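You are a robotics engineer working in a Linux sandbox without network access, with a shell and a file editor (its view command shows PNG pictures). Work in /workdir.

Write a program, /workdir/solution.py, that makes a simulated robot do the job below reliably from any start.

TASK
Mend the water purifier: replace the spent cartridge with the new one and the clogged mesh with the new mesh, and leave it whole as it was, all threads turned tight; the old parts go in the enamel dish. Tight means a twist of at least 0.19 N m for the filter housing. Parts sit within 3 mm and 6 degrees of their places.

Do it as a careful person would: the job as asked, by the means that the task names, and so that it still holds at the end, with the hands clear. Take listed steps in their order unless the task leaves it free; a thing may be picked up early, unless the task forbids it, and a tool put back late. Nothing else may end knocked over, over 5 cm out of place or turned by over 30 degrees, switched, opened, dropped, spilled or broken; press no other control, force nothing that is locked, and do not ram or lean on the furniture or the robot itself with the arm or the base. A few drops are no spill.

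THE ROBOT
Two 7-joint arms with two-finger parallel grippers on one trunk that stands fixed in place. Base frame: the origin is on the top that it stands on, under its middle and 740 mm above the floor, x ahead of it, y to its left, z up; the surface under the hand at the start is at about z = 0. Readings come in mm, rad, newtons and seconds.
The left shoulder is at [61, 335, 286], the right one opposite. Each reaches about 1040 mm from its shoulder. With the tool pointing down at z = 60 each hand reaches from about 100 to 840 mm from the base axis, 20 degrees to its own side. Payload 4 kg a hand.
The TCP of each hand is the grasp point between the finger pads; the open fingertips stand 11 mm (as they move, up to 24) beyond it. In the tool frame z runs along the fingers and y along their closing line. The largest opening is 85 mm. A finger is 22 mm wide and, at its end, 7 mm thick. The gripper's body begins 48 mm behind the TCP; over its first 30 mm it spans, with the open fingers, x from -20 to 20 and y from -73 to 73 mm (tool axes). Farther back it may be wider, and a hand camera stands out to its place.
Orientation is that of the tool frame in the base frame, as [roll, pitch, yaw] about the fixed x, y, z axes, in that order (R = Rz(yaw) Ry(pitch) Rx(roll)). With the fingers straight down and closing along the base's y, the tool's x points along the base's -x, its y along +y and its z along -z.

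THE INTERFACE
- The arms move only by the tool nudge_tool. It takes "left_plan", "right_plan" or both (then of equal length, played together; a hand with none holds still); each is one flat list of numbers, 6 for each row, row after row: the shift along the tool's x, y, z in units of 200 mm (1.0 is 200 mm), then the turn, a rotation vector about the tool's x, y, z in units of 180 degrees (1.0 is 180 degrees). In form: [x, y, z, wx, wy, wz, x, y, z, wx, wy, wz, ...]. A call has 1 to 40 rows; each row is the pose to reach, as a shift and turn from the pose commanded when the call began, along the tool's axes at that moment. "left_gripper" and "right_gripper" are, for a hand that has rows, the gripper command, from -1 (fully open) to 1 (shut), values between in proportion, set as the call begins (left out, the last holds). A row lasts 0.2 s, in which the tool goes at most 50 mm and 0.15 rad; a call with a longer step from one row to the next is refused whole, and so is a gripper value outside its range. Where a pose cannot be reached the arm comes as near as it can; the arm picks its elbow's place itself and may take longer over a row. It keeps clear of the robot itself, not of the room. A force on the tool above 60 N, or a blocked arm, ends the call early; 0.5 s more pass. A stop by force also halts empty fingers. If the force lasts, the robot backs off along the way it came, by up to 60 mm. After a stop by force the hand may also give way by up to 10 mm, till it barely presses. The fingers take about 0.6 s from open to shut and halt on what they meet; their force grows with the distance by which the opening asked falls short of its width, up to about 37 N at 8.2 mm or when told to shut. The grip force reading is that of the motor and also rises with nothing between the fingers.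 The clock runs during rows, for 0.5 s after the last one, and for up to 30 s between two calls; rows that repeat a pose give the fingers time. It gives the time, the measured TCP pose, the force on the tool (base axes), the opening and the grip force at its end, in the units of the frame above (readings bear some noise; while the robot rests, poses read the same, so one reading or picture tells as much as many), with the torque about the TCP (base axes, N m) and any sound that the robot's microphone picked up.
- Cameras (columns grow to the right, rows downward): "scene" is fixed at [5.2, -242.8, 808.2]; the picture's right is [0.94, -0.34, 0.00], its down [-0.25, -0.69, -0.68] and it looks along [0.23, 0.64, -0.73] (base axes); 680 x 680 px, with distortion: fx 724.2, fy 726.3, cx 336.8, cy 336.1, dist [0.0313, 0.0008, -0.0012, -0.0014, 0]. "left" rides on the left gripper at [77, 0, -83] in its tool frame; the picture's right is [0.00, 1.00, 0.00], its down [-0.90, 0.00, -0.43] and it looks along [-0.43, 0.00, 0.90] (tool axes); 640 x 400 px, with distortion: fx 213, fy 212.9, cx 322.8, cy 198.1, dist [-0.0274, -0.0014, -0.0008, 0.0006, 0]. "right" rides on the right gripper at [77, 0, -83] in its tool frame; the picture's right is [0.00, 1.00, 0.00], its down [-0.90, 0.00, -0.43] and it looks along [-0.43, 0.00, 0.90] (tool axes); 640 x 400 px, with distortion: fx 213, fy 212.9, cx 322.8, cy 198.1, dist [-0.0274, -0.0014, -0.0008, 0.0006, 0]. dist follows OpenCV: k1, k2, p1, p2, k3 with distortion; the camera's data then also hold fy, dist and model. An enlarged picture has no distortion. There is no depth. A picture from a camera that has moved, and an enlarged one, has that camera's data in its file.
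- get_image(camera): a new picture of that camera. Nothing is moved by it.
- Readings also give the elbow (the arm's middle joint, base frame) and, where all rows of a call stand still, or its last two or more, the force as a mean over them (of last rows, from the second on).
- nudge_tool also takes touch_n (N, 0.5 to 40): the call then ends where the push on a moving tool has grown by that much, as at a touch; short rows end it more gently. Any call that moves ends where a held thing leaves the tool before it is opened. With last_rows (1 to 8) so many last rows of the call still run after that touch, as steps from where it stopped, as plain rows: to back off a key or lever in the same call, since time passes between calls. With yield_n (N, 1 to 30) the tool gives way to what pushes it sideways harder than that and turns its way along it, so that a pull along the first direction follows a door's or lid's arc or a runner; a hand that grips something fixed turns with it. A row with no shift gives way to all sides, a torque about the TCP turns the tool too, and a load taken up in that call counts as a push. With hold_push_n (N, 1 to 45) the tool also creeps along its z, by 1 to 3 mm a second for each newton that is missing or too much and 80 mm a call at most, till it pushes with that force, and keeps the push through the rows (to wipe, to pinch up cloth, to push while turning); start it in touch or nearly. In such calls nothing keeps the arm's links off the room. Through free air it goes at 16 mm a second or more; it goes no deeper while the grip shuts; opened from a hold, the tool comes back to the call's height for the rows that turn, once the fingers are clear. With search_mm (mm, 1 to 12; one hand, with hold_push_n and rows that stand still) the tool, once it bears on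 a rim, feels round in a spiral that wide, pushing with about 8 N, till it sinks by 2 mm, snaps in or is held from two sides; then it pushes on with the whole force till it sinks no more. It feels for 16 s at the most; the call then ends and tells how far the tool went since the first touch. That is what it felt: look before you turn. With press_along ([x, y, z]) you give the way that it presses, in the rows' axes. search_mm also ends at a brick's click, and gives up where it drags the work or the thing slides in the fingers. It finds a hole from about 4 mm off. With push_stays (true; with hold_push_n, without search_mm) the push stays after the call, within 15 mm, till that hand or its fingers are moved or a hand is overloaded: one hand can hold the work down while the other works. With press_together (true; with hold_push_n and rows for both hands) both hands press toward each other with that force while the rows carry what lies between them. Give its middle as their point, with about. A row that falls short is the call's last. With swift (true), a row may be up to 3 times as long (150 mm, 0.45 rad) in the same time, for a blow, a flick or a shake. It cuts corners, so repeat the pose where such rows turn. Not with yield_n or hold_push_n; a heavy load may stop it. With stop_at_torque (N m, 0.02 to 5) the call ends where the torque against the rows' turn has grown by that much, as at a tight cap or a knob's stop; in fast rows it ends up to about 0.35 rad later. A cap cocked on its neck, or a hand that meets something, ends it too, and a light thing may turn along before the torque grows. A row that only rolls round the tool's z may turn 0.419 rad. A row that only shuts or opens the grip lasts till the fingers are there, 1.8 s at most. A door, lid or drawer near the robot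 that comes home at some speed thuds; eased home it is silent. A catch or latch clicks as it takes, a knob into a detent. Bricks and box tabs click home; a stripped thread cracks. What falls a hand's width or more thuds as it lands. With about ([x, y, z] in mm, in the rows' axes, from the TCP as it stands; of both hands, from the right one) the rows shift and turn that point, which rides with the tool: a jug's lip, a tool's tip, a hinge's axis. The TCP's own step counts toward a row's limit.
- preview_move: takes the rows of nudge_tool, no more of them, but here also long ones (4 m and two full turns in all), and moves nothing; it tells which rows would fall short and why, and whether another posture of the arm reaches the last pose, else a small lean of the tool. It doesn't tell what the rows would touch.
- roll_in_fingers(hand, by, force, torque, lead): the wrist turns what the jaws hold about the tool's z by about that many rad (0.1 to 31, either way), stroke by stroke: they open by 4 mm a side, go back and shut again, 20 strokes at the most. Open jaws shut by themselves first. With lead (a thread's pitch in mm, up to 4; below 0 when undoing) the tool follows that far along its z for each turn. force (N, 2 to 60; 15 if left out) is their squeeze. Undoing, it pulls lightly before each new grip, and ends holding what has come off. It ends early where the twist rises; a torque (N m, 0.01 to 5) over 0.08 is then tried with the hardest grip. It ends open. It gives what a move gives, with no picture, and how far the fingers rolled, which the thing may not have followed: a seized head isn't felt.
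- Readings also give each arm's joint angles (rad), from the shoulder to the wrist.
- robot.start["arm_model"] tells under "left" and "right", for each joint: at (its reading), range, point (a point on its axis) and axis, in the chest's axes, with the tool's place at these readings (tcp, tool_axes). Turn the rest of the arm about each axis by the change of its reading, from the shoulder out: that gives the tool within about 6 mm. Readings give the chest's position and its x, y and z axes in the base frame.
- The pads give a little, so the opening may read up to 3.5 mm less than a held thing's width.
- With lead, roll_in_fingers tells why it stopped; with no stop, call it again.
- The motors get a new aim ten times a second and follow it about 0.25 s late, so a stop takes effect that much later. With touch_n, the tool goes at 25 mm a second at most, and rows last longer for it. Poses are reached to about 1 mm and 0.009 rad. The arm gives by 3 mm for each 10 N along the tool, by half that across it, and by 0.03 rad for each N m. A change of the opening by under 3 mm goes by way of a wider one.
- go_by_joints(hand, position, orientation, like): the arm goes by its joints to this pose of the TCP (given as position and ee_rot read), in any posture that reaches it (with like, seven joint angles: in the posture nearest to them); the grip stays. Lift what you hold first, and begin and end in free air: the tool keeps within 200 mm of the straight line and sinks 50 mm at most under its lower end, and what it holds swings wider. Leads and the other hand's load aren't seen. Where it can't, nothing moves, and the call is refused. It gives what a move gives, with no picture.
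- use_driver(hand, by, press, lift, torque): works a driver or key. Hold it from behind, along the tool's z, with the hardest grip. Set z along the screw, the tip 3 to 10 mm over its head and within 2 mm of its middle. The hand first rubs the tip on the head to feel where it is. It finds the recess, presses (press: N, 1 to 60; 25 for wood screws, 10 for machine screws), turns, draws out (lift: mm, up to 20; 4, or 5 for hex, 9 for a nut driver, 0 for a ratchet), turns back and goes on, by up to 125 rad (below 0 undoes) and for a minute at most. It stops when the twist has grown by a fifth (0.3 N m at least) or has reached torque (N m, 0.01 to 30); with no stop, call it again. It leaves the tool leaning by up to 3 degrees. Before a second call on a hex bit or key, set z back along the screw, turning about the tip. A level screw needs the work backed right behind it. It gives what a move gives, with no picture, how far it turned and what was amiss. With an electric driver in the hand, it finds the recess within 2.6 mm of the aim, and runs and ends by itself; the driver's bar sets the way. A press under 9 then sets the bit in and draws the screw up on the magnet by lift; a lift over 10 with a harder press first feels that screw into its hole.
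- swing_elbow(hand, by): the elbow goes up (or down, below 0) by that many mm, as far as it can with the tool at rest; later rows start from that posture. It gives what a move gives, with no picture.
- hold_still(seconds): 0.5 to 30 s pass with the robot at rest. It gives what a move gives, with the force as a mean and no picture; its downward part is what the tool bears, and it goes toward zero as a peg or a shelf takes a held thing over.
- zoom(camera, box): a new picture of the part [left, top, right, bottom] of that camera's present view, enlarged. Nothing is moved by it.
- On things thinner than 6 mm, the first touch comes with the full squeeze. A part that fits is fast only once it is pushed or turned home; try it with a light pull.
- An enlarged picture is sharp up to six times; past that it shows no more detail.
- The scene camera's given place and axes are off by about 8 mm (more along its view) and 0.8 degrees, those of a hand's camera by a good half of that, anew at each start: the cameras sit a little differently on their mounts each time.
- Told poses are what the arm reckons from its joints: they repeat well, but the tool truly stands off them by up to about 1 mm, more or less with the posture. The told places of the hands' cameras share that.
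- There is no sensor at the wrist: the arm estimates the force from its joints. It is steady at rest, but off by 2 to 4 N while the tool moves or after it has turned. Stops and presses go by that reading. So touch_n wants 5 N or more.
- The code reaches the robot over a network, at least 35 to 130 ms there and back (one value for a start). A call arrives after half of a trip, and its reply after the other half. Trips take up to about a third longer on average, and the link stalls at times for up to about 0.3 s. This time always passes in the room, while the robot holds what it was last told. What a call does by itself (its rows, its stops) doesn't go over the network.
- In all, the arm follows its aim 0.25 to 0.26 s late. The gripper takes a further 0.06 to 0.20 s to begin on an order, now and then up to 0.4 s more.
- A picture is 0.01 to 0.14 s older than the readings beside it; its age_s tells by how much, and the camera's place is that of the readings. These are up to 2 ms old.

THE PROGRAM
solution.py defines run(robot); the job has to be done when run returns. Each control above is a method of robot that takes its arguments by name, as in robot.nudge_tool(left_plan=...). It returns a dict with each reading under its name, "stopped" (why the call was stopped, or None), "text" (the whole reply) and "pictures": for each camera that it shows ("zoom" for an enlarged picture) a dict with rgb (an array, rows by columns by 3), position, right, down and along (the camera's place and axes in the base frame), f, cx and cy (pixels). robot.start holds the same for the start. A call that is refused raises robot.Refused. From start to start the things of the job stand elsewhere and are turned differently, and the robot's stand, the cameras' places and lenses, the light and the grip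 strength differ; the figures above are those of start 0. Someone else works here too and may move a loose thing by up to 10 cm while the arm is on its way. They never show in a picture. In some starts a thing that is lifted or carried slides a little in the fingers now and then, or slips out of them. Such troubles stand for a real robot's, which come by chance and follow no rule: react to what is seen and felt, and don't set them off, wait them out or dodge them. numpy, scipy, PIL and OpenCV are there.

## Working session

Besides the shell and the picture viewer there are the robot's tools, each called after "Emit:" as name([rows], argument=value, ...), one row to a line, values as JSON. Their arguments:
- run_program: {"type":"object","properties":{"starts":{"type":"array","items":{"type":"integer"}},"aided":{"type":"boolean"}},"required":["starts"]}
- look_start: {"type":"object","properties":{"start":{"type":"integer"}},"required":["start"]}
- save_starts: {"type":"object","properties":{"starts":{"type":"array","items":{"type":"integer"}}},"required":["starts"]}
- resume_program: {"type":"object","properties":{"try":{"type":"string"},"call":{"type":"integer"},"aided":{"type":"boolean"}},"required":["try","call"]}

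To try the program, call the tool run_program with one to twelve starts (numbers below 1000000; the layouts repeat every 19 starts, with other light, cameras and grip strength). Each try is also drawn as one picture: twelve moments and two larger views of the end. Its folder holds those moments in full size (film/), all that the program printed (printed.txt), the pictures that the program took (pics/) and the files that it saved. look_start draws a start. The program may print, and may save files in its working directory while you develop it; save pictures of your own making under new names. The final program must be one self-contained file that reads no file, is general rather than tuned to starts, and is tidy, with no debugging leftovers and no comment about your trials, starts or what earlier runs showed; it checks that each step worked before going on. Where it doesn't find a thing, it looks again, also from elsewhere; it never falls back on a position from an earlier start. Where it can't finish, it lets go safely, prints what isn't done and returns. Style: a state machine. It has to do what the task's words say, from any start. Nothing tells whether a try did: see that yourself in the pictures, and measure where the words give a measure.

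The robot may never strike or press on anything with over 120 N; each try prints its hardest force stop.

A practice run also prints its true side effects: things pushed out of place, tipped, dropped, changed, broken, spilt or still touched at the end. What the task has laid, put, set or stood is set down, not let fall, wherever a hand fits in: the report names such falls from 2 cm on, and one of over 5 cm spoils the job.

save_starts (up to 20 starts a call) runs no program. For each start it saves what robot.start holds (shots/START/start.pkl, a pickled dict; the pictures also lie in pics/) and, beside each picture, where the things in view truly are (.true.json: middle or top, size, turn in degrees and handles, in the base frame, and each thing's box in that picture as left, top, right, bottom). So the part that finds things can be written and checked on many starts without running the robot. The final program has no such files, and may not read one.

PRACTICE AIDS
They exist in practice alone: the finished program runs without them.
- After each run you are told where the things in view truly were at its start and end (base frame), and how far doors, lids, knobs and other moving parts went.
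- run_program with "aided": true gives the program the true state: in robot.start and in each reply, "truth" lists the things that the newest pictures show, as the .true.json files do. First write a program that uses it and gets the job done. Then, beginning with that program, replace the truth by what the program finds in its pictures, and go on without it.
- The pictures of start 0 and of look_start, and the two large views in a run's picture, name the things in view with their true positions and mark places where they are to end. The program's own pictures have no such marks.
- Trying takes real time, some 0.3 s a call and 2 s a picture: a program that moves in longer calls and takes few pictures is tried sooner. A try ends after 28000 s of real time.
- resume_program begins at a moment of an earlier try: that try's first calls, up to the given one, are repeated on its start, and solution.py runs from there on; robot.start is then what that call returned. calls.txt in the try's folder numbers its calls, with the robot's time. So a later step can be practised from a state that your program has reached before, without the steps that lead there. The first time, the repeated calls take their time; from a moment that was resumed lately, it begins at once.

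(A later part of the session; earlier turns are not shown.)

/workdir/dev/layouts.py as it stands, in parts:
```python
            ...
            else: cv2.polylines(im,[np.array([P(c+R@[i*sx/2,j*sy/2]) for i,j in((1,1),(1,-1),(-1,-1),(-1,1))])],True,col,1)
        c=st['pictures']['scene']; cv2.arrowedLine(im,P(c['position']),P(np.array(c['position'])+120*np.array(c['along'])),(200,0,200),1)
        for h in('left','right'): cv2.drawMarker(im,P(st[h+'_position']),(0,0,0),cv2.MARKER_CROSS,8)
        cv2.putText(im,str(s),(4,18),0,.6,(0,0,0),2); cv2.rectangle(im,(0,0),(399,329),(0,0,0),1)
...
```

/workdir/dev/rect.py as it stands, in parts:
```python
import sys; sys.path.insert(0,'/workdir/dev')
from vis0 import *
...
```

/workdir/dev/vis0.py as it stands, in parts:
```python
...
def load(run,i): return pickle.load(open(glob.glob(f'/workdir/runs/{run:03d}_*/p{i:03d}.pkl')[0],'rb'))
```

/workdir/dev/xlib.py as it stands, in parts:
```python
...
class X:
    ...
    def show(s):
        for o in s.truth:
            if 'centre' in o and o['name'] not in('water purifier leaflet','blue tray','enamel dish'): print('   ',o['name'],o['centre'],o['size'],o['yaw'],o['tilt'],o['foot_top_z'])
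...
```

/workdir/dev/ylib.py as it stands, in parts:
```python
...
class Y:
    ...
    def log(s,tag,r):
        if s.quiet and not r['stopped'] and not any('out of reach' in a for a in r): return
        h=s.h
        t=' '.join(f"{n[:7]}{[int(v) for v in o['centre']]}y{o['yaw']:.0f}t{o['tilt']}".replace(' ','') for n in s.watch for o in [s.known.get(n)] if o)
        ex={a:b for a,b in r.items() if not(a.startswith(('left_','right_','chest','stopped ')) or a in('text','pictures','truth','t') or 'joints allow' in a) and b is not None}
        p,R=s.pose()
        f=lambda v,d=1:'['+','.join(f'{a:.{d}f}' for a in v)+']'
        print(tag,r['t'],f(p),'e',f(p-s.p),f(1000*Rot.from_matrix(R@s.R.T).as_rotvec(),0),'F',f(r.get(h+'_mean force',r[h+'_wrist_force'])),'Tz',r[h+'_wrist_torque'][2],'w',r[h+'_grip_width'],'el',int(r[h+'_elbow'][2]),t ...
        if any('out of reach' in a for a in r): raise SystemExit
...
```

View /workdir/view/a.png

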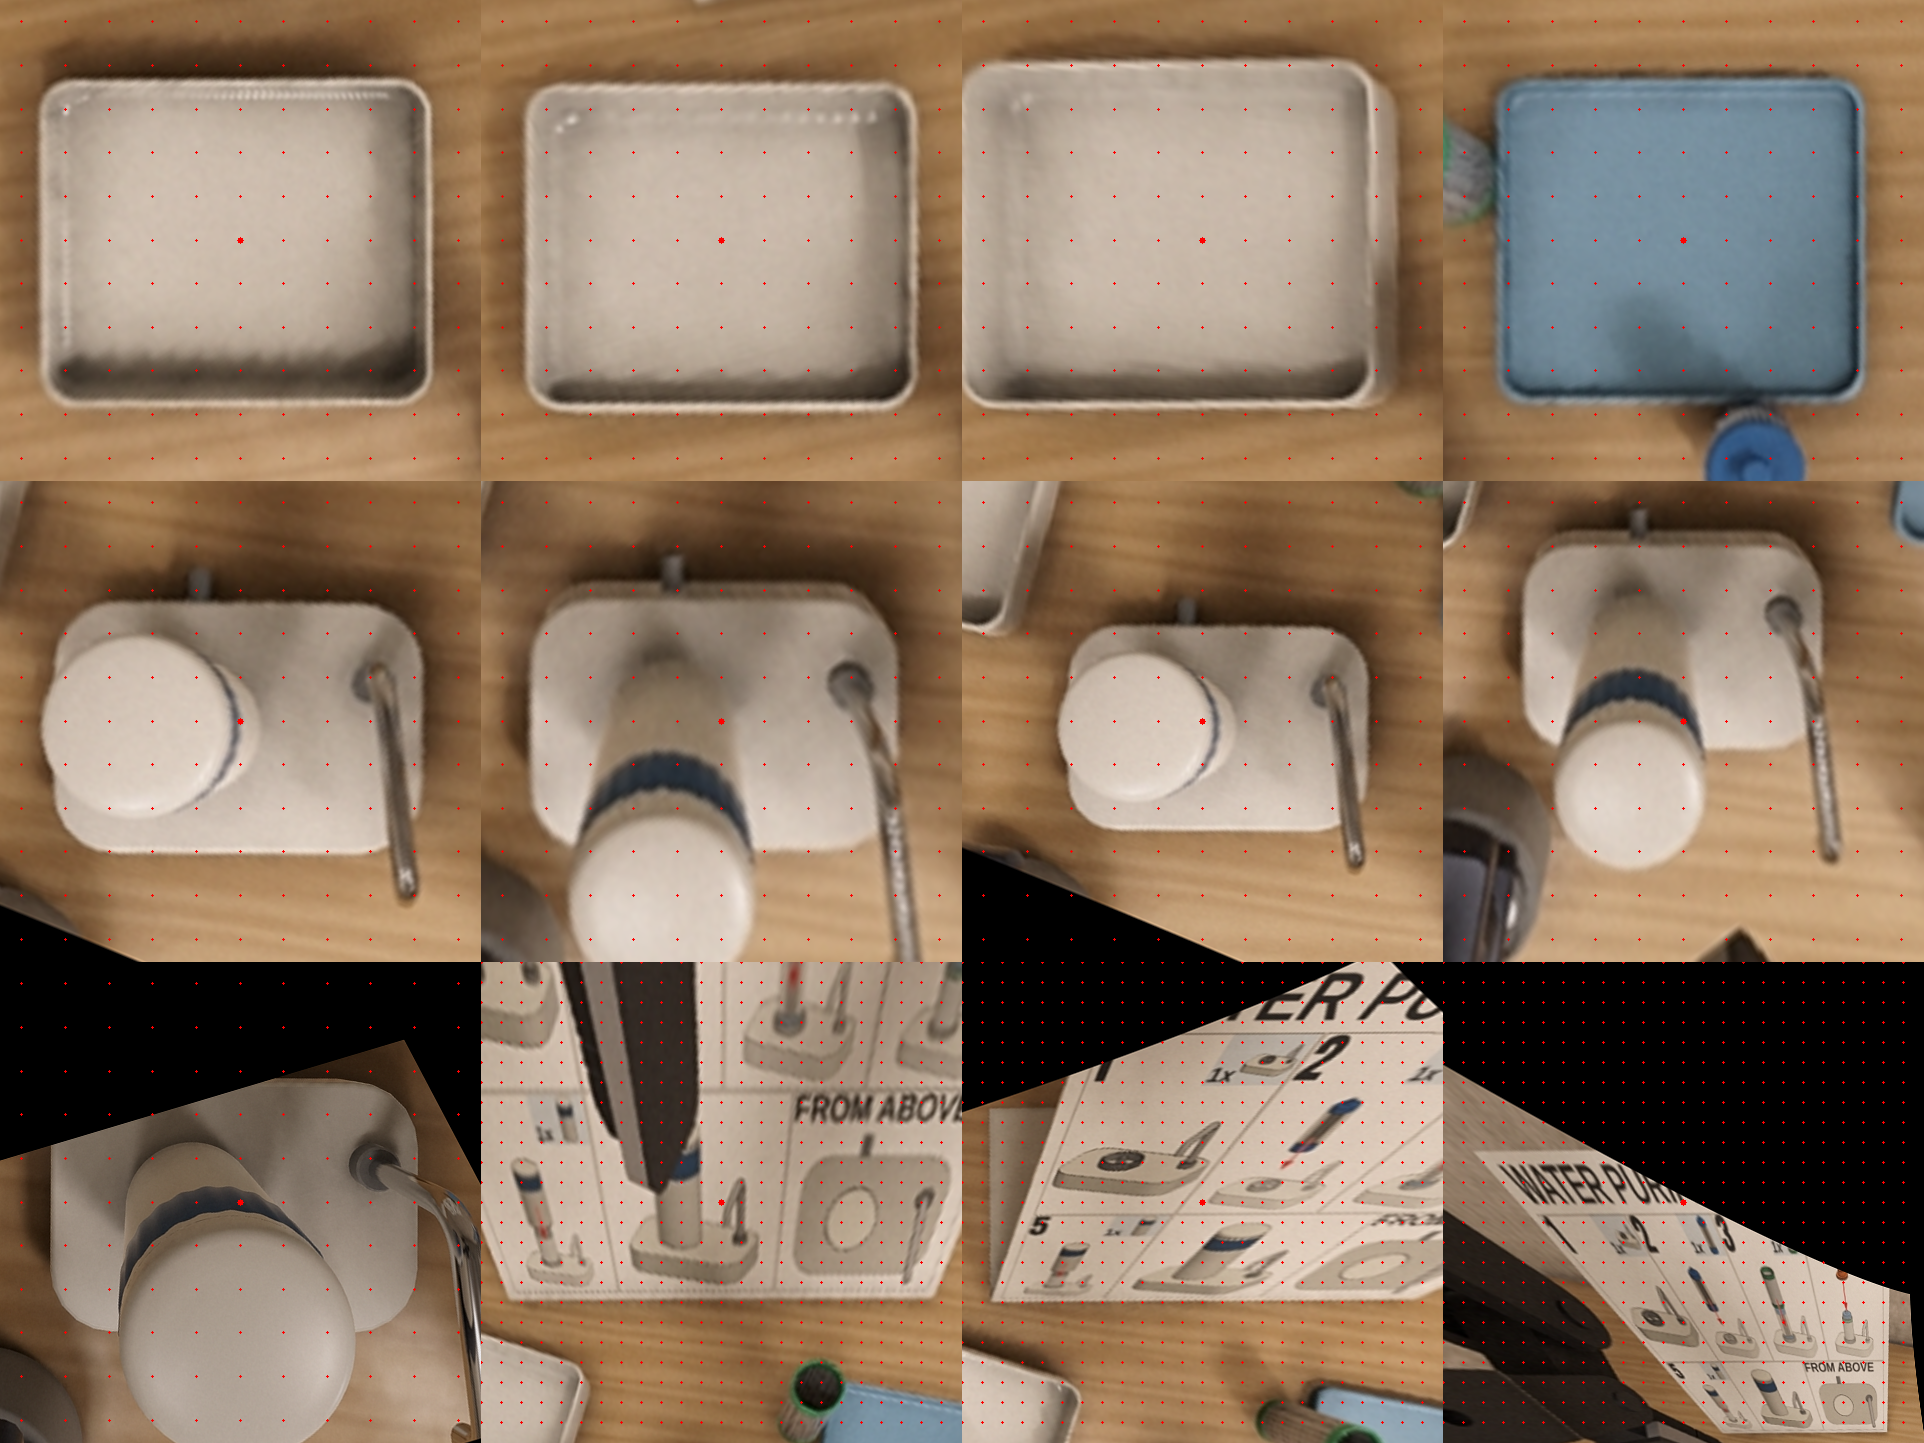

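```bash
mkdir -p /workdir/dev/src && cd /workdir/dev/src && df -h /workdir | tail -1 && cat > a_shapes.py <<'E'
"""Mends the water purifier.

One hand does the work while the other waits high up. The hand's camera finds each thing by its
colours and then measures it by fitting the outline of a small model; the camera's mount is first
calibrated on the purifier. A state machine (class Job) then takes the purifier apart, stands the
old parts in the enamel dish, builds it up with the new ones and turns the housing tight.

Lengths are in mm and angles in rad. A pose of the tool is [x, y, z, heading, lean]: the heading
points to the camera's side, and the lean tips the wrist that way about the level closing line.
"""
from enum import Enum, auto
from functools import cached_property

import cv2
import numpy as np
from scipy.spatial import ConvexHull
from scipy.spatial.transform import Rotation

UP = np.array([0.0, 0.0, 1.0])
FULL_TURN = 2 * np.pi


# ---------------------------------------------------------------- geometry

def unit(vectors):
    return vectors / np.maximum(np.linalg.norm(vectors, axis=-1, keepdims=True), 1e-9)


def wrap(angle):
    return (angle + np.pi) % FULL_TURN - np.pi


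def bearing(vectors):
    return np.arctan2(vectors[..., 1], vectors[..., 0])


def toward(angle):
    return np.stack([np.cos(angle), np.sin(angle), np.zeros_like(angle)], -1)


def apart(a, b):
    """The distance between places as seen from above."""
    return np.linalg.norm(a[..., :2] - b[..., :2], axis=-1)


def turned(heading, tilt=0.0):
    return Rotation.from_euler("ZY", np.stack(np.broadcast_arrays(heading, tilt), -1)).as_matrix()


def grid(*ranges):
    return np.stack(np.meshgrid(*ranges, indexing="ij"), -1).reshape(-1, len(ranges)).astype(float)


def loop(radius, height, half=(0, 0), at=(0, 0), count=48):
    """The corners of a level circle or, with half, of a rectangle rounded by that circle."""
    way = toward((np.arange(count) + 0.5) * FULL_TURN / count)
    return radius * way + np.sign(way) * [*half, 0] + [*at, height]


def along(corners, gap):
    """Evenly spaced points on a closed line, and its direction at each."""
    sides = np.roll(corners, -1, 0) - corners
    ends = np.r_[0, np.cumsum(np.linalg.norm(sides, axis=1))]
    marks = np.arange(gap / 2, ends[-1], gap)
    side = np.searchsorted(ends, marks) - 1
    ways = unit(sides)[side]
    return corners[side] + ways * (marks - ends[side])[:, None], ways


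class Lump:
    """A convex solid."""

    def __init__(self, *corners):
        self.corners = np.vstack(corners)
        faces = np.unique(ConvexHull(self.corners).equations.round(5), axis=0)
        self.normals, self.offsets = faces[:, :3], faces[:, 3]
        self.low, self.high = self.corners.min(0), self.corners.max(0)

    def gap(self, points):
        """How far the points are from the solid, at least."""
        gap = np.linalg.norm(points - np.clip(points, self.low, self.high), axis=-1)
        near = gap < 80
        by_faces = (points[near] @ self.normals.T + self.offsets).max(-1)
        gap[near] = np.where(by_faces > 0, np.maximum(by_faces, gap[near]), by_faces)
        return gap

    def hides(self, points, eye):
        outside = points @ self.normals.T + self.offsets + 0.15
        rate = (eye - points) @ self.normals.T
        crossing = -outside / np.where(abs(rate) < 1e-9, 1e-9, rate)
        return np.where(rate < 0, crossing, 0).max(1) < np.where(rate >= 0, crossing, 1).min(1)

    def silhouette(self, eye):
        rays = unit(self.corners - eye)
        ahead = unit(unit(rays.min(0) + rays.max(0)) + unit(rays.mean(0)))
        across = unit(np.cross(ahead, [0.3, 0.5, 0.8]))
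        flat = np.c_[rays @ across, rays @ np.cross(ahead, across)]
        return self.corners[ConvexHull(flat / np.maximum(rays @ ahead, 0.02)[:, None]).vertices]


def lathe(*profile, **rectangle):
    return Lump(*[loop(radius, height, **rectangle) for radius, height in profile])


# ---------------------------------------------------------------- the things of the job

WOOD = (180, 134, 84)
WHITE = (190, 175, 158)
TRAY_BLUE = (105, 135, 148)
BAND_BLUE = (48, 70, 95)
CAP_BLUE = (48, 88, 140)
GREEN = (48, 100, 52)
ORANGE = (200, 95, 35)
PLEATS = (150, 128, 105)
WIRE = (100, 82, 62)
FADED_BLUE = (95, 115, 130)
OLIVE = (85, 85, 45)
SILT = (90, 68, 42)
GREY = (100, 95, 92)


class Thing:
    """A rigid thing: its model in its own frame and, once it is found, its place and axes.

    Its outline is that of the lumps plus the lines; fittings only hide and obstruct. The paint
    lists (colour, spots, their normals), with the most telling colour first.
    """

    def __init__(self, name, lumps=(), lines=(), fittings=(), paint=(), gap=1.0, place=None):
        self.name, self.lumps, self.lines, self.paint, self.step = name, lumps, lines, paint, gap
        self.solids = [*lumps, *fittings]
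        self.place, self.axes = place, np.eye(3)
        corners = np.vstack([solid.corners for solid in self.solids])
        self.low, self.high = corners.min(0), corners.max(0)

    def world(self, points):
        return np.asarray(points, float) @ self.axes.T + self.place

    def local(self, points):
        return (points - self.place) @ self.axes

    @property
    def middle(self):
        return self.world((self.low + self.high) / 2)

    def gap(self, points):
        points = self.local(points)
        return np.min([solid.gap(points) for solid in self.solids], 0)

    def covers(self, points, margin=0):
        """Whether the points lie over its footprint, widened by the margin."""
        points = self.local(points)
        return ((points > self.low - margin) & (points < self.high + margin))[..., :2].all(-1)

    def hides(self, points, eye):
        hidden = np.zeros(len(points), bool)
        miss = np.linalg.norm(np.cross(unit(points - eye), self.middle - eye), axis=1)
        near = miss < np.linalg.norm(self.high - self.low) / 2
        if near.any():
            points, eye = self.local(points[near]), self.local(eye)
            hidden[near] = np.any([solid.hides(points, eye) for solid in self.solids], 0)
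        return hidden

    def edges(self, eye):
        lines = [*self.lines, *[lump.silhouette(self.local(eye)) for lump in self.lumps]]
        points, ways = map(np.vstack, zip(*[along(line, self.step) for line in lines]))
        return self.world(points), ways @ self.axes.T


class Part(Thing):
    """A round part of the purifier, with its origin in the middle of its underside.

    seat is the height of that origin in the purifier; the fingers take it at the height grip,
    where it has that width, and stay above the height ledge.
    """

    def __init__(self, name, seat, grip, width, ledge=0, **model):
        super().__init__(name, **model)
        self.seat, self.grip, self.width, self.ledge = seat, grip, width, ledge
        self.radius, self.height = self.high[0], self.high[2]

    @property
    def top(self):
        return max(self.world(lump.corners)[:, 2].max() for lump in self.lumps)


def coat(colour, sides=(), tops=(), bottoms=()):
    """Paint on rings (radius, height) that face outward, up and down."""
    spots = [loop(*ring, count=10) for ring in (*sides, *tops, *bottoms)]
    facing = [(1, 0)] * len(sides) + [(0, 1)] * len(tops) + [(0, -1)] * len(bottoms)
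    return colour, np.vstack(spots), np.vstack([loop(*ring, count=10) for ring in facing])


def patch(colour, *spots):
    spots = np.vstack(spots)
    return colour, spots, np.tile(UP, (len(spots), 1))


def make_cartridge(name, caps, pleats):
    return Part(
        name, seat=30, grip=82, width=38,
        lumps=[lathe((18.9, 0), (18.9, 89.9), (16.8, 92)), lathe((6, 92), (6, 99.3), (4.3, 101))],
        lines=[loop(18.9, 81.5), loop(18.9, 14)],
        paint=[coat(caps, [(19, 7), (19, 87)], [(12, 92)], [(13, 0)]),
               coat(pleats, [(19, 25), (19, 48), (19, 70)])])


def make_mesh(name, rings, wire):
    return Part(
        name, seat=30, grip=71, width=44,
        lumps=[lathe((21.3, 0), (22, 0.7), (22, 79.3), (21.3, 80))],
        lines=[loop(20.5, 80), loop(20.5, 0), loop(22, 72.4), loop(22, 7.6)],
        paint=[coat(rings, [(22, 4), (22, 76)], [(20.8, 80)], [(20.8, 0)]),
               coat(wire, [(22, 20), (22, 40), (22, 60)])])


def make_retainer():
    return Part(
        "retainer", seat=122, grip=12, width=28, ledge=6.5,
        lumps=[lathe((21.3, 0), (22.1, 0.8), (22.1, 4.5), (21.3, 5.3)),
               lathe((14, 5.3), (14, 17.2), (13.2, 18))],
        lines=[loop(6.3, 18), loop(6.3, 0)],
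        paint=[coat(ORANGE, [(14, 12)], [(10, 18), (19, 5.3)], [(10, 0), (19, 0)])])


def make_housing():
    dome = [(22.7 + 7.5 * np.cos(a), 117 + 7 * np.sin(a)) for a in np.linspace(0, np.pi / 2, 6)]
    return Part(
        "filter housing", seat=39, grip=100, width=60, gap=1.3,
        lumps=[lathe((30.2, 0), *dome)],
        paint=[coat(BAND_BLUE, [(30, 94), (30, 103)]),
               coat(WHITE, tops=[(21, 124)]),
               coat(PLEATS, [(30, 15), (30, 45), (30, 75)])])


def make_neck():
    return Thing(
        "neck",
        lumps=[lathe((26.6, 30), (26.6, 41.8), (25.9, 42.5)), lathe((6, 42.5), (6, 43.7), (3.7, 46))],
        lines=[loop(24.6, 42.5)], paint=[coat(GREY, tops=[(20, 42.5)])])


def make_foot():
    plan = dict(half=(57, 30), at=(20, 0))
    return Thing(
        "purifier", gap=3,
        lumps=[lathe((28, 0), (28, 29), (27, 30), **plan)],
        fittings=[lathe((10, 30), (10, 112), at=(80, 20)), Lump(grid((76, 97), (-72, 20), (70, 112)))],
        paint=[patch(WHITE, along(loop(18, 30, **plan), 25)[0]),
               patch(WOOD, along(loop(44, 15, **plan), 25)[0])])


def make_tray(name, colour, length, height):
    x, y = length / 2, 75
    plan = dict(half=(x - 16, y - 16))
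    walls = [Lump(grid((-x + 6, x - 6), (side * y, side * (y - 4)), (0, height - 1))) for side in (-1, 1)]
    walls += [Lump(grid((side * x, side * (x - 4)), (-y + 6, y - 6), (0, height - 1))) for side in (-1, 1)]
    tray = Thing(
        name, gap=3, fittings=walls,
        paint=[patch(colour, along(loop(4, height / 2, **plan), 35)[0], grid((-30, 30), (-25, 25), 4)),
               patch(WOOD, along(loop(22 + height / 3, height / 2, **plan), 25)[0])])
    tray.lumps = [lathe((12, 0), (16, 5), (16, height), **plan)]
    return tray


def make_leaflet():
    def sheet(across, upward):
        return np.array([[x, -96.5 + 148.5 * v, 265 * v] for x, v in grid(across, upward)])

    return Thing(
        "leaflet", gap=6, lines=[sheet((-210, 210), (0, 1))[[0, 1, 3, 2]]],
        fittings=[Lump(sheet((-210, 210), (0, 1)), grid((-210, 210), 96.5, 0))],
        paint=[patch(WHITE, sheet(np.linspace(-195, 195, 6), (0.05, 0.4, 0.8))),
               patch(WOOD, grid(np.linspace(-200, 200, 9), -112, 0), sheet((-228, 228), (0, 0.1, 0.2)))])


def make_stand(shoulders):
    """What stands of the robot among the things: its mast and the columns of its arms."""
    mast = [lathe((50, 0), (50, 110)), Lump(grid((-70, 110), (-35, 35), (70, 125))),
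            lathe((24, 110), (24, 900), at=(10, 0))]
    columns = [lathe((48, 0), (48, 340), at=shoulder[:2]) for shoulder in shoulders]
    return Thing("stand", fittings=mast + columns, place=np.zeros(3))


def fingertip(opening):
    """How far the fingertips stand beyond the TCP."""
    return 24 - 13 * (np.clip(opening, 0, 85) / 85) ** 2.4


def hand_balls(opening):
    """The hand as balls [x, y, z, radius] in the tool frame."""
    pad, tip = opening / 2, fingertip(opening)
    half = np.vstack([
        grid((-7.5, 0, 7.5), pad + 3.5, tip - np.array([3.5, 11, 18.5, 26, 33.5]), 3.5),
        [[0, pad + 8, tip - 40, 15], [0, pad + 13, tip - 54, 19], [0, pad + 13, tip - 72, 20],
         [0, pad / 2 + 5, -52, 20], [0, 20, -70, 24], [62, 26, -165, 23]]])
    middle = np.vstack([
        [[0, 0, -75, 30], [0, 0, -105, 42], [0, 0, -135, 42], [84, 0, -98, 22], [55, 0, -115, 16]],
        grid(0, 0, np.arange(-310, -160, 35), 48)])
    return np.vstack([half, half * [1, -1, 1, 1], middle])


E
cat > b_vision.py <<'E'
# ---------------------------------------------------------------- seeing

def tint(rgb):
    """Redness, blueness and brightness, on log scales."""
    red, green, blue = np.moveaxis(np.log(np.asarray(rgb, np.float32) + 6), -1, 0)
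    return np.stack([red - green, blue - green, (red + green + blue) / 3], -1)


class Camera:
    """What is learnt about a hand's camera: its mount's shift, turn and scale, and its colour cast."""

    def __init__(self):
        self.error = np.zeros(7)
        self.cast = np.zeros(3, np.float32)

    def balance(self, views):
        """Takes the colour cast from the table, which fills most of the views."""
        ground = grid(np.arange(50, 450, 6), np.arange(-300, 400, 6), 0)
        tints = np.vstack([tint(view.rgb[view.pixels(ground[view.shows(ground)])]) for view in views])
        mode = np.median(tints, 0)
        for _ in range(20):
            mode = np.median(tints[np.linalg.norm((tints - mode)[:, :2], axis=1) < 0.15], 0)
        self.cast = mode - tint(WOOD)


class View:
    """A picture freed of distortion, with the camera's pose and the fingers that stand in it."""

    def __init__(self, picture, camera, fingers):
        self.camera, self.fingers = camera, fingers
        self.told_eye = np.array(picture["position"], float)
        told_axes = np.array([picture["right"], picture["down"], picture["along"]], float).T
        self.told_axes = Rotation.from_matrix(told_axes).as_matrix()
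        self.focus = np.array([picture["f"], picture.get("fy", picture["f"])], float)
        self.centre = np.array([picture["cx"], picture["cy"]], float)
        self.rgb = np.ascontiguousarray(picture["rgb"], np.uint8)
        self.size = np.array(self.rgb.shape[1::-1])
        if picture.get("dist") is not None:
            lens = np.vstack([np.c_[np.diag(self.focus), self.centre], UP])
            self.rgb = cv2.undistort(self.rgb, lens, np.array(picture["dist"], float))
        self.slopes, self.likenesses = {}, {}

    @property
    def eye(self):
        return self.told_eye + self.told_axes @ self.camera.error[:3]

    def project(self, points):
        axes = self.told_axes @ cv2.Rodrigues(self.camera.error[3:6])[0]
        rays = ((points - self.eye).reshape(-1, 3) @ axes).reshape(points.shape)
        focus = self.focus * (1 + self.camera.error[6])
        return rays[..., :2] / np.maximum(rays[..., 2:], 1) * focus + self.centre

    def within(self, spots):
        return (np.minimum(spots[..., 0], spots[..., 1]) > 3) \
            & (spots[..., 0] < self.size[0] - 4) & (spots[..., 1] < self.size[1] - 4)

    def pixels(self, points):
        spots = np.clip(self.project(points) + 0.5, 0, self.size - 1).astype(int)
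        return spots[..., 1], spots[..., 0]

    def grain(self, point):
        """The size of a pixel at that point."""
        return max((point - self.eye) @ self.told_axes[:, 2], 30) / self.focus[0]

    @cached_property
    def clear(self):
        """The pixels that are neither on the border nor hidden by the fingers."""
        mask = np.zeros(self.rgb.shape[:2], np.uint8)
        mask[4:-4, 4:-4] = 1
        sphere = np.vstack([loop(np.cos(a), np.sin(a), count=12) for a in np.linspace(-1.4, 1.4, 7)])
        for ball in self.fingers:
            spots = np.clip(self.project(ball[:3] + sphere * (ball[3] + 2)), -9999, 9999)
            cv2.fillConvexPoly(mask, cv2.convexHull(spots.astype(np.int32)), 0)
        return mask > 0

    def shows(self, points, screens=()):
        shown = self.clear[self.pixels(points)]
        for screen in screens:
            shown[shown] = ~screen.hides(points[shown], self.eye)
        return shown

    def likeness(self, colour):
        """For each pixel, from 0 to 1, how much it is of that colour."""
        if colour not in self.likenesses:
            wanted = tint(colour)
            off = tint(cv2.GaussianBlur(self.rgb, (0, 0), 0.6)) - self.camera.cast - wanted
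            hue = (wanted - tint(WHITE))[:2]
            depth = np.linalg.norm(hue)
            way = unit(hue) if depth > 0.1 else unit((tint(WOOD) - tint(WHITE))[:2])
            distance = (off[..., :2] @ way / (0.13 + 0.22 * depth)) ** 2 \
                + (off[..., :2] @ [way[1], -way[0]] / (0.07 + 0.16 * depth)) ** 2 + (off[..., 2] / 0.6) ** 2
            self.likenesses[colour] = (self.clear / (1 + distance ** 2 / 2)).astype(np.float32)
        return self.likenesses[colour]

    def slope(self, spots, normals, blur):
        """How sharply the colour changes across a line at the spots, less its change along it."""
        if blur not in self.slopes:
            smooth = np.log(cv2.GaussianBlur(self.rgb.astype(np.float32), (0, 0), blur) + 25)
            gain = np.hypot(blur, 1) / np.sqrt(2) / 8
            self.slopes[blur] = [cv2.Sobel(smooth, -1, 1 - i, i, scale=gain) for i in (0, 1)]
        spots, normals = spots.astype(np.float32), normals.astype(np.float32)
        right, down = [cv2.remap(part, spots, None, cv2.INTER_LINEAR) for part in self.slopes[blur]]
        across = np.linalg.norm(right * normals[..., :1] + down * normals[..., 1:], axis=-1)
        lengthwise = np.linalg.norm(right * normals[..., 1:] - down * normals[..., :1], axis=-1)
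        return np.maximum(across - lengthwise, 0)


class Outline:
    """The points of the things' edges that a view should show."""

    def __init__(self, view, things, screens):
        points, ways = map(np.vstack, zip(*[thing.edges(view.eye) for thing in things]))
        bare = ~np.any([thing.hides(points, view.eye) for thing in things], 0)
        points, ways = points[bare], ways[bare]
        shown = view.shows(points, screens)
        self.view, self.points, self.share = view, points[shown], shown.sum() / max(len(shown), 1)
        self.spots = view.project(self.points)
        ways = unit(view.project(self.points + 0.1 * ways[shown]) - self.spots)
        self.normals = ways[:, ::-1] * [1, -1]
        self.weights = np.zeros(len(self.points))

    def snap(self, blur):
        """Moves each spot to the nearest strong edge of the picture and weighs it by that edge."""
        if len(self.points):
            steps = np.arange(-8, 9) / 2 * blur
            normals = self.normals[:, None]
            slopes = self.view.slope(self.spots[:, None] + steps[:, None] * normals, normals, blur)
            before, here, after = slopes[:, :-2], slopes[:, 1:-1], slopes[:, 2:]
            peaks = here * (here >= before) * (here > after) * np.exp(-(steps[1:-1] / blur) ** 2 / 8)
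            best = np.arange(len(peaks)), peaks.argmax(1)
            bend = np.maximum(2 * here - before - after, 1e-9)
            shift = steps[1:-1] + np.clip((after - before) / bend, -1, 1) * blur / 4
            self.spots = self.spots + shift[best][:, None] * self.normals
            self.weights = (peaks[best] > 0) * here[best] ** 2 / (here[best] ** 2 + 0.02 ** 2)
        return self

    def misses(self, points):
        return ((self.view.project(points) - self.spots) * self.normals).sum(1)


def solve(misses, weights, start, scales):
    """Robust least squares for values that are each expected at 0, give or take 1."""
    values, unity = start.copy(), np.eye(len(start))
    for scale in scales:
        miss = misses(values)
        rates = np.array([(misses(values + 1e-3 * way) - miss) / 1e-3 for way in unity])
        weighted = rates * 0.1 * weights / (scale ** 2 + miss ** 2)
        values -= np.linalg.solve(weighted @ rates.T + unity, weighted @ miss + values)
    return values


class Body:
    """Things that move as one, by a shift and a turn (six values) in a frame about a pivot."""

    def __init__(self, things, pivot=None, frame=None):
        self.things, self.homes = things, [(thing.place, thing.axes) for thing in things]
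        self.pivot = things[0].place if pivot is None else pivot
        self.frame = np.eye(3) if frame is None else frame

    def motion(self, values):
        turn = Rotation.from_rotvec(values[..., 3:] @ self.frame.T).as_matrix()
        return turn, self.pivot - turn @ self.pivot + values[..., :3] @ self.frame.T

    def put(self, values):
        turn, shift = self.motion(values)
        for thing, (place, axes) in zip(self.things, self.homes):
            thing.place, thing.axes = turn @ place + shift, turn @ axes

    def carry(self, points, old, new):
        """Where points of the body go when it changes from the old values to the new."""
        (old_turn, old_shift), (turn, shift) = self.motion(old), self.motion(new)
        return (points - old_shift) @ old_turn @ np.swapaxes(turn, -1, -2) + shift[..., None, :]


def agreement(things, views, screens):
    """The share of the things' edges that the views confirm."""
    outlines = [Outline(view, things, screens).snap(1) for view in views]
    hits = np.concatenate([o.weights / (1 + (o.misses(o.points) / 1.3) ** 4) for o in outlines])
    return hits.sum() / (len(hits) + 15)


def guesses(body, outlines, span):
    """The few best of a grid of poses within the span, and the blur that suits its spacing."""
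    lever = np.sqrt(((np.vstack([o.points for o in outlines]) - body.pivot) ** 2).sum(1).mean())
    grain = min(o.view.grain(o.points.mean(0)) for o in outlines)
    for blur in (1, 2, 3, 4, 6, 9):
        counts = (span * np.repeat([1, 0.7 * lever], 3) / (1.6 * blur * grain)).astype(int)
        if np.prod(2.0 * counts + 1) * len(outlines) < 12000:
            break
    poses = grid(*[np.arange(-n, n + 1) * width / max(n, 1) for n, width in zip(counts, span)])
    scores = np.zeros(len(poses))
    for outline in outlines:
        some = slice(None, None, 1 + len(outline.points) // 130)
        for batch in np.array_split(np.arange(len(poses)), 1 + len(poses) // 4000):
            spots = outline.view.project(body.carry(outline.points[some], np.zeros(6), poses[batch]))
            slopes = outline.view.slope(spots, outline.normals[some], blur)
            scores[batch] += (slopes / (slopes + 0.03)).sum(1)
    best = []
    while len(best) < 3 and scores.max() > 0:
        best.append(poses[scores.argmax()])
        scores[(abs(poses - best[-1]) * counts <= 1.5 * span).all(1)] = 0
    return best, blur


def fit(body, views, screens, span):
    """Moves the body onto the edges in the views, by about the span at most; gives the agreement."""
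    span, things = np.array(span, float), body.things
    screens = [screen for screen in screens if screen not in things]
    outlines = [o for o in (Outline(view, things, screens) for view in views) if len(o.points) > 12]
    if not outlines:
        return 0.0
    views = [outline.view for outline in outlines]
    starts, coarse = guesses(body, outlines, span)
    results = []
    for start, first in [(np.zeros(6), 1)] + [(start, coarse) for start in starts]:
        values = start / np.maximum(span, 1e-9)
        for blur in (first, (first + 1) // 2, 1, 1):
            now = values * span
            body.put(now)
            outlines = [Outline(view, things, screens).snap(blur) for view in views]
            values = solve(
                lambda new: np.concatenate([o.misses(body.carry(o.points, now, new * span)) for o in outlines]),
                np.concatenate([o.weights for o in outlines]), values, (1.5 * blur, 0.7 * blur))
        body.put(values * span)
        results.append((agreement(things, views, screens) * (abs(values).max() < 3), values * span))
    quality, values = max(results, key=lambda result: result[0])
    body.put(values)
    return quality


def calibrate(camera, things, views, screens):
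    """Finds the camera's error from views of the same things; gives the agreement reached."""
    screens = [screen for screen in screens if screen not in things]
    body, outlines = Body(things), []
    for view in views:
        fit(body, [view], screens, (14, 14, 10, 0, 0, 0.02))
        outlines.append(Outline(view, things, screens).snap(1))
        points = things[0].local(outlines[-1].points)
        body.put(np.zeros(6))
        outlines[-1].points = things[0].world(points)
    spread = np.array([10, 10, 0.7, 0.003, 0.003, 0.05, 5, 5, 5, 0.01, 0.01, 0.01, 0.005])
    values, now = np.zeros(13), np.zeros(6)

    def misses(new):
        pose, camera.error = np.split(new * spread, [6])
        return np.concatenate([o.misses(body.carry(o.points, now, pose)) for o in outlines])

    for scales in ((20, 8, 4, 2, 2), (2, 1.5), (1.5, 1.5)):
        values = solve(misses, np.concatenate([o.weights for o in outlines]), values, scales)
        now, camera.error = np.split(values * spread, [6])
        body.put(now)
        outlines = [Outline(view, things, screens).snap(1) for view in views]
    return agreement(things, views, screens)


def paint_scores(paint, views, places, axes):
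    """The places at which the views best show that paint, and how well they do."""
    scores = np.ones(len(places))
    for colour, spots, normals in paint:
        shown, seen = np.full(len(places), 0.3), np.full(len(places), 1.5)
        for view in views:
            facing = unit(view.eye - places - axes @ spots.mean(0)) @ axes @ normals.T > 0.2
            pixels = view.pixels(places[:, None] + spots @ axes.T)
            shown += (view.likeness(colour)[pixels] * facing).sum(1)
            seen += (view.clear[pixels] * facing).sum(1)
        scores = scores * (shown / seen) ** (1 / len(paint))
        best = np.argsort(-scores)[:max(200, len(places) // 8)]
        places, scores = places[best], scores[best]
    return places, scores


def paint_of(things):
    """The paint of things that move as one, in the frame of the first, less what they cover."""
    first, paint = things[0], []
    for thing in reversed(things):
        for colour, spots, normals in thing.paint:
            spots, normals = thing.world(spots), normals @ thing.axes.T
            bare = np.ones(len(spots), bool)
            for other in things:
                bare &= other.gap(spots + normals) > 0
            if bare.any():
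                paint.append((colour, first.local(spots[bare]), normals[bare] @ first.axes))
    return paint


def search(things, views, screens, options):
    """Puts the things where the views best show them, among the options (places, axes).

    Gives how well the edges and the colours agree there.
    """
    first, paint = things[0], paint_of(things)
    members = [(thing, first.local(thing.place), first.axes.T @ thing.axes) for thing in things]
    size = np.linalg.norm(first.high - first.low)

    def put(place, axes):
        for thing, offset, turn in members:
            thing.place, thing.axes = place + axes @ offset, axes @ turn

    ranked = []
    for places, axes in options:
        places, scores = paint_scores(paint, views, places, axes)
        ranked += [(score, place, axes) for place, score in zip(places[:200], scores)]
    ranked.sort(key=lambda entry: -entry[0])
    tried, results = [], []
    for score, place, axes in ranked:
        if len(tried) == 6 or score < 0.6 * ranked[0][0]:
            break
        ends = place + np.array([first.low, first.high]) @ axes.T
        if all(np.linalg.norm(ends - other, axis=1).max() > size / 6 for other in tried):
            tried.append(ends)
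            put(place, axes)
            turn = 0 if isinstance(first, Part) and abs(axes[2, 2]) > 0.99 else 0.14
            edges = fit(Body(things, first.middle), views, screens, (8 + size / 50,) * 2 + (1, 0, 0, turn))
            colours = paint_scores(paint, views, first.place[None], first.axes)[1][0]
            results.append((edges, colours, first.place, first.axes))
    edges, colours, place, axes = max(results, key=lambda result: result[0] * result[1])
    put(place, axes)
    return edges, colours


E
cd /workdir/dev && cat > build.sh <<'E'
#!/bin/sh
cat /workdir/dev/src/*.py > /workdir/dev/main.py
E
chmod +x build.sh && ./build.sh && cat > util.py <<'E'
import sys; sys.path.insert(0,'/workdir/dev')
import main as M, numpy as np, cv2, pickle, glob, time
from main import *
np.set_printoptions(precision=2,suppress=True,linewidth=170)
def tile(ims,cols,w,h=None,out='/workdir/view/a.png'):
    o=[]; h=h or w
    for im in ims:
        k=min(w/im.shape[1],h/im.shape[0]); im=cv2.resize(im,None,fx=k,fy=k,interpolation=cv2.INTER_AREA)[:h,:w]
        o.append(np.pad(im,((0,h-im.shape[0]),(0,w-im.shape[1]),(0,0))))
    while len(o)%cols: o.append(o[0]*0)
    cv2.imwrite(out,np.vstack([np.hstack(o[i:i+cols]) for i in range(0,len(o),cols)]))
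def draw(view,groups,screens=(),crop=False,text='',k=2):
    im=view.rgb[:,:,::-1].copy(); im[~view.clear,2]=np.maximum(im[~view.clear,2],70)
    im=cv2.resize(im,None,fx=k,fy=k,interpolation=cv2.INTER_CUBIC); allp=[]
    for g in groups:
        o=Outline(view,g,[s for s in screens if s not in g]); px=o.spots.copy(); o.snap(1); allp+=list(px)
        for q,a,b in zip(px,o.misses(o.points),o.weights):
            cv2.circle(im,tuple(np.round((q+.5)*k-.5).astype(int)),1,(0,255,0) if b>.3 and abs(a)<1.3 else (0,0,255),-1)
    if crop and allp:
        px=np.array(allp); lo=np.maximum(px.min(0)*k-30,0).astype(int); hi=(px.max(0)*k+30).astype(int); im=im[lo[1]:hi[1],lo[0]:hi[0]].copy()
    cv2.putText(im,text,(5,28),0,.9,(0,255,255),2)
    return im
def old_view(f,cam,hand='right'):
    d=pickle.load(open(f,'rb')); r=d['read']; R=Rotation.from_euler('xyz',r[hand+'_ee_rot']).as_matrix(); b=hand_balls(r[hand+'_grip_width']); b=b[b[:,2]>-80]
    v=View(d['pic'],cam,np.c_[b[:,:3]@R.T+r[hand+'_position'],b[:,3]]); v.truth={o['name']:o for o in d['truth'] if 'centre' in o}; v.tool=(np.array(r[hand+'_position']),R); return v
E
cat > t1.py <<'E'
from util import *
ims=[]
for s in (0,1,3,11):
    cam=Camera(); V=[old_view(f'/workdir/runs/014_start{s}/p{i:03d}.pkl',cam) for i in range(2,16)]; W,Z=V[:6],V[6:]
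    T={k:o for v in W for k,o in v.truth.items()}
    cam.balance(W); print(s,'cast',cam.cast)
    foot,neck,hous=make_foot(),make_neck(),make_housing()
    G=[[foot,neck,hous],[make_leaflet()],[make_cartridge('cartridge',CAP_BLUE,PLEATS)],[make_mesh('mesh',GREEN,WIRE)],[make_tray('enamel dish',WHITE,180,30)],[make_tray('blue tray',TRAY_BLUE,170,12)]]
    known=[make_stand([(60,330),(60,-330)])]
    for g,step,yaws in zip(G,(8,14,4,4,10,10),(np.arange(24)*np.pi/12,np.arange(-15,1)*np.pi/15,[0],[0],np.arange(12)*np.pi/12,np.arange(12)*np.pi/12)):
        for t in g: t.place=np.zeros(3)
        if g[0] is foot: hous.place=np.array([0,0,30.])
        t0=time.time(); P=grid(np.arange(-60,680,step),np.arange(-520,560,step),0)
        q=search(g,W,known,[(P,turned(a)) for a in yaws]); known+=g; o=T[{'leaflet':'water purifier leaflet'}.get(g[-1].name,g[-1].name)]
        print('  ',g[0].name,np.array(q),g[0].place-[*o['centre'][:2],0],round(np.degrees(bearing(g[0].axes[:,0]))-o['yaw']),f'{time.time()-t0:.1f}s')
    t0=time.time(); q=calibrate(cam,G[0],Z,known); print('  cal',round(q,2),cam.error*[1,1,1,1e3,1e3,1e3,1e3],hous.middle-T['filter housing']['centre'],hous.axes[:,2]*1e3,f'{time.time()-t0:.1f}s')
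    for g in G[1:]:
        q=fit(Body(g),W,known,(6,6,3,0,0,.04)); o=T[{'leaflet':'water purifier leaflet'}.get(g[-1].name,g[-1].name)]; print('  ',g[0].name,round(q,2),g[0].place-[*o['centre'][:2],o['foot_top_z'][0]])
    ims+=[draw(v,G,known) for v in (W[0],W[4],Z[0])]
tile(ims,3,660,412)
E
python3 t1.py
```

```text
/dev/vda        252G  1.7G   80G   3% /
0 cast [-0.03  0.06 -0.17]
   purifier [0.61 0.73] [-2.19  1.74  1.39] 0 11.3s
   leaflet [0.73 0.86] [4.63 1.87 0.27] 0 2.1s
   cartridge [0.63 0.72] [1.66 1.52 0.86] 157 1.7s
   mesh [0.57 0.41] [0.1  0.45 0.71] 151 2.2s
   enamel dish [0.73 0.71] [2.9  4.4  0.47] 179 2.8s
   blue tray [0.77 0.92] [ 2.58  1.64 -0.23] 180 3.6s
  cal 0.73 [ 0.94 -0.88  8.82 -0.94 -0.53  0.77 -9.45] [ 0.41 -0.47  0.97] [  -0.58    0.89 1000.  ] 3.1s
   leaflet 0.86 [ 1.24 -0.85  3.78]
   cartridge 0.79 [0.1  0.21 1.15]
   mesh 0.55 [-0.36 -0.59 -1.2 ]
   enamel dish 0.81 [-0.18  0.42  0.74]
   blue tray 0.78 [ 2.46 -1.41 -1.01]
1 cast [-0.01  0.04 -0.13]
   purifier [0.55 0.68] [-1.52  1.01  1.21] 1 11.7s
   leaflet [0.75 0.93] [-1.97  3.39  2.09] 1 1.8s
   cartridge [0.64 0.66] [-0.4   2.97  0.49] 126 1.6s
   mesh [0.57 0.39] [-1.77  2.49 -1.12] 87 1.8s
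   enamel dish [0.77 0.83] [-0.1   2.26 -1.34] 180 3.2s
   blue tray [0.73 0.81] [-0.34  5.2  -1.44] 180 3.0s
  cal 0.73 [-3.53 -3.51 -0.87 -4.71  3.03  1.5  -6.16] [-1.6   1.68  0.96] [   1.04    0.37 1000.  ] 2.4s
   leaflet 0.86 [-0.9   1.92  2.82]
   cartridge 0.73 [-2.18  1.4   0.26]
   mesh 0.59 [-1.41  0.14 -3.09]
   enamel dish 0.81 [ 0.97  3.93 -4.33]
   blue tray 0.77 [ 0.26  1.42 -2.97]
3 cast [-0.03  0.03 -0.12]
   purifier [0.47 0.67] [-2.78  3.57 -0.43] 1 9.1s
   leaflet [0.56 0.9 ] [ 0.19 -2.44  1.92] 1 2.5s
   cartridge [0.55 0.48] [-3.18  2.15  0.65] -10 5.9s
   mesh [0.41 0.29] [-0.04 -3.73 -0.31] -33 2.3s
   enamel dish [0.65 0.76] [ 3.21  3.81 -0.35] 181 3.6s
   blue tray [0.62 0.82] [ 3.52 -0.17 -0.37] 180 4.0s
  cal 0.71 [ 0.12  0.01 10.02 -2.49  3.29  3.08 -7.01] [-0.55 -0.09 -0.15] [  -1.36   -0.9  1000.  ] 2.7s
   leaflet 0.77 [-0.79 -0.92  1.21]
   cartridge 0.76 [-0.9   0.61  0.1 ]
   mesh 0.53 [-1.04  0.97 -4.84]
   enamel dish 0.82 [-0.54  0.53  2.11]
   blue tray 0.78 [ 0.49  0.73 -4.13]
11 cast [-0.05  0.1  -0.07]
   purifier [0.46 0.64] [ 4.4  -1.54 -0.78] 0 11.3s
   leaflet [0.6  0.79] [-4.35  1.43 -0.57] 0 2.1s
   cartridge [0.48 0.55] [ 5.13 -1.03  0.1 ] 71 2.3s
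   mesh [0.43 0.21] [-0.4   0.1   1.81] -137 1.8s
   enamel dish [0.7  0.72] [ 2.98 -1.24  0.37] 180 2.4s
   blue tray [0.61 0.71] [ 5.32 -2.23 -0.15] 180 4.1s
  cal 0.72 [ 3.9  -0.74 -4.5   5.11 -7.02  0.89 -7.66] [ 0.74  0.46 -0.71] [   0.24    3.03 1000.  ] 3.5s
   leaflet 0.83 [-0.71 -0.59  1.42]
   cartridge 0.71 [-0.09  0.8   0.9 ]
   mesh 0.55 [-0.75  1.59 -3.53]
   enamel dish 0.79 [ 3.8  -0.07 -1.77]
   blue tray 0.75 [ 1.9   0.36 -3.51]
```

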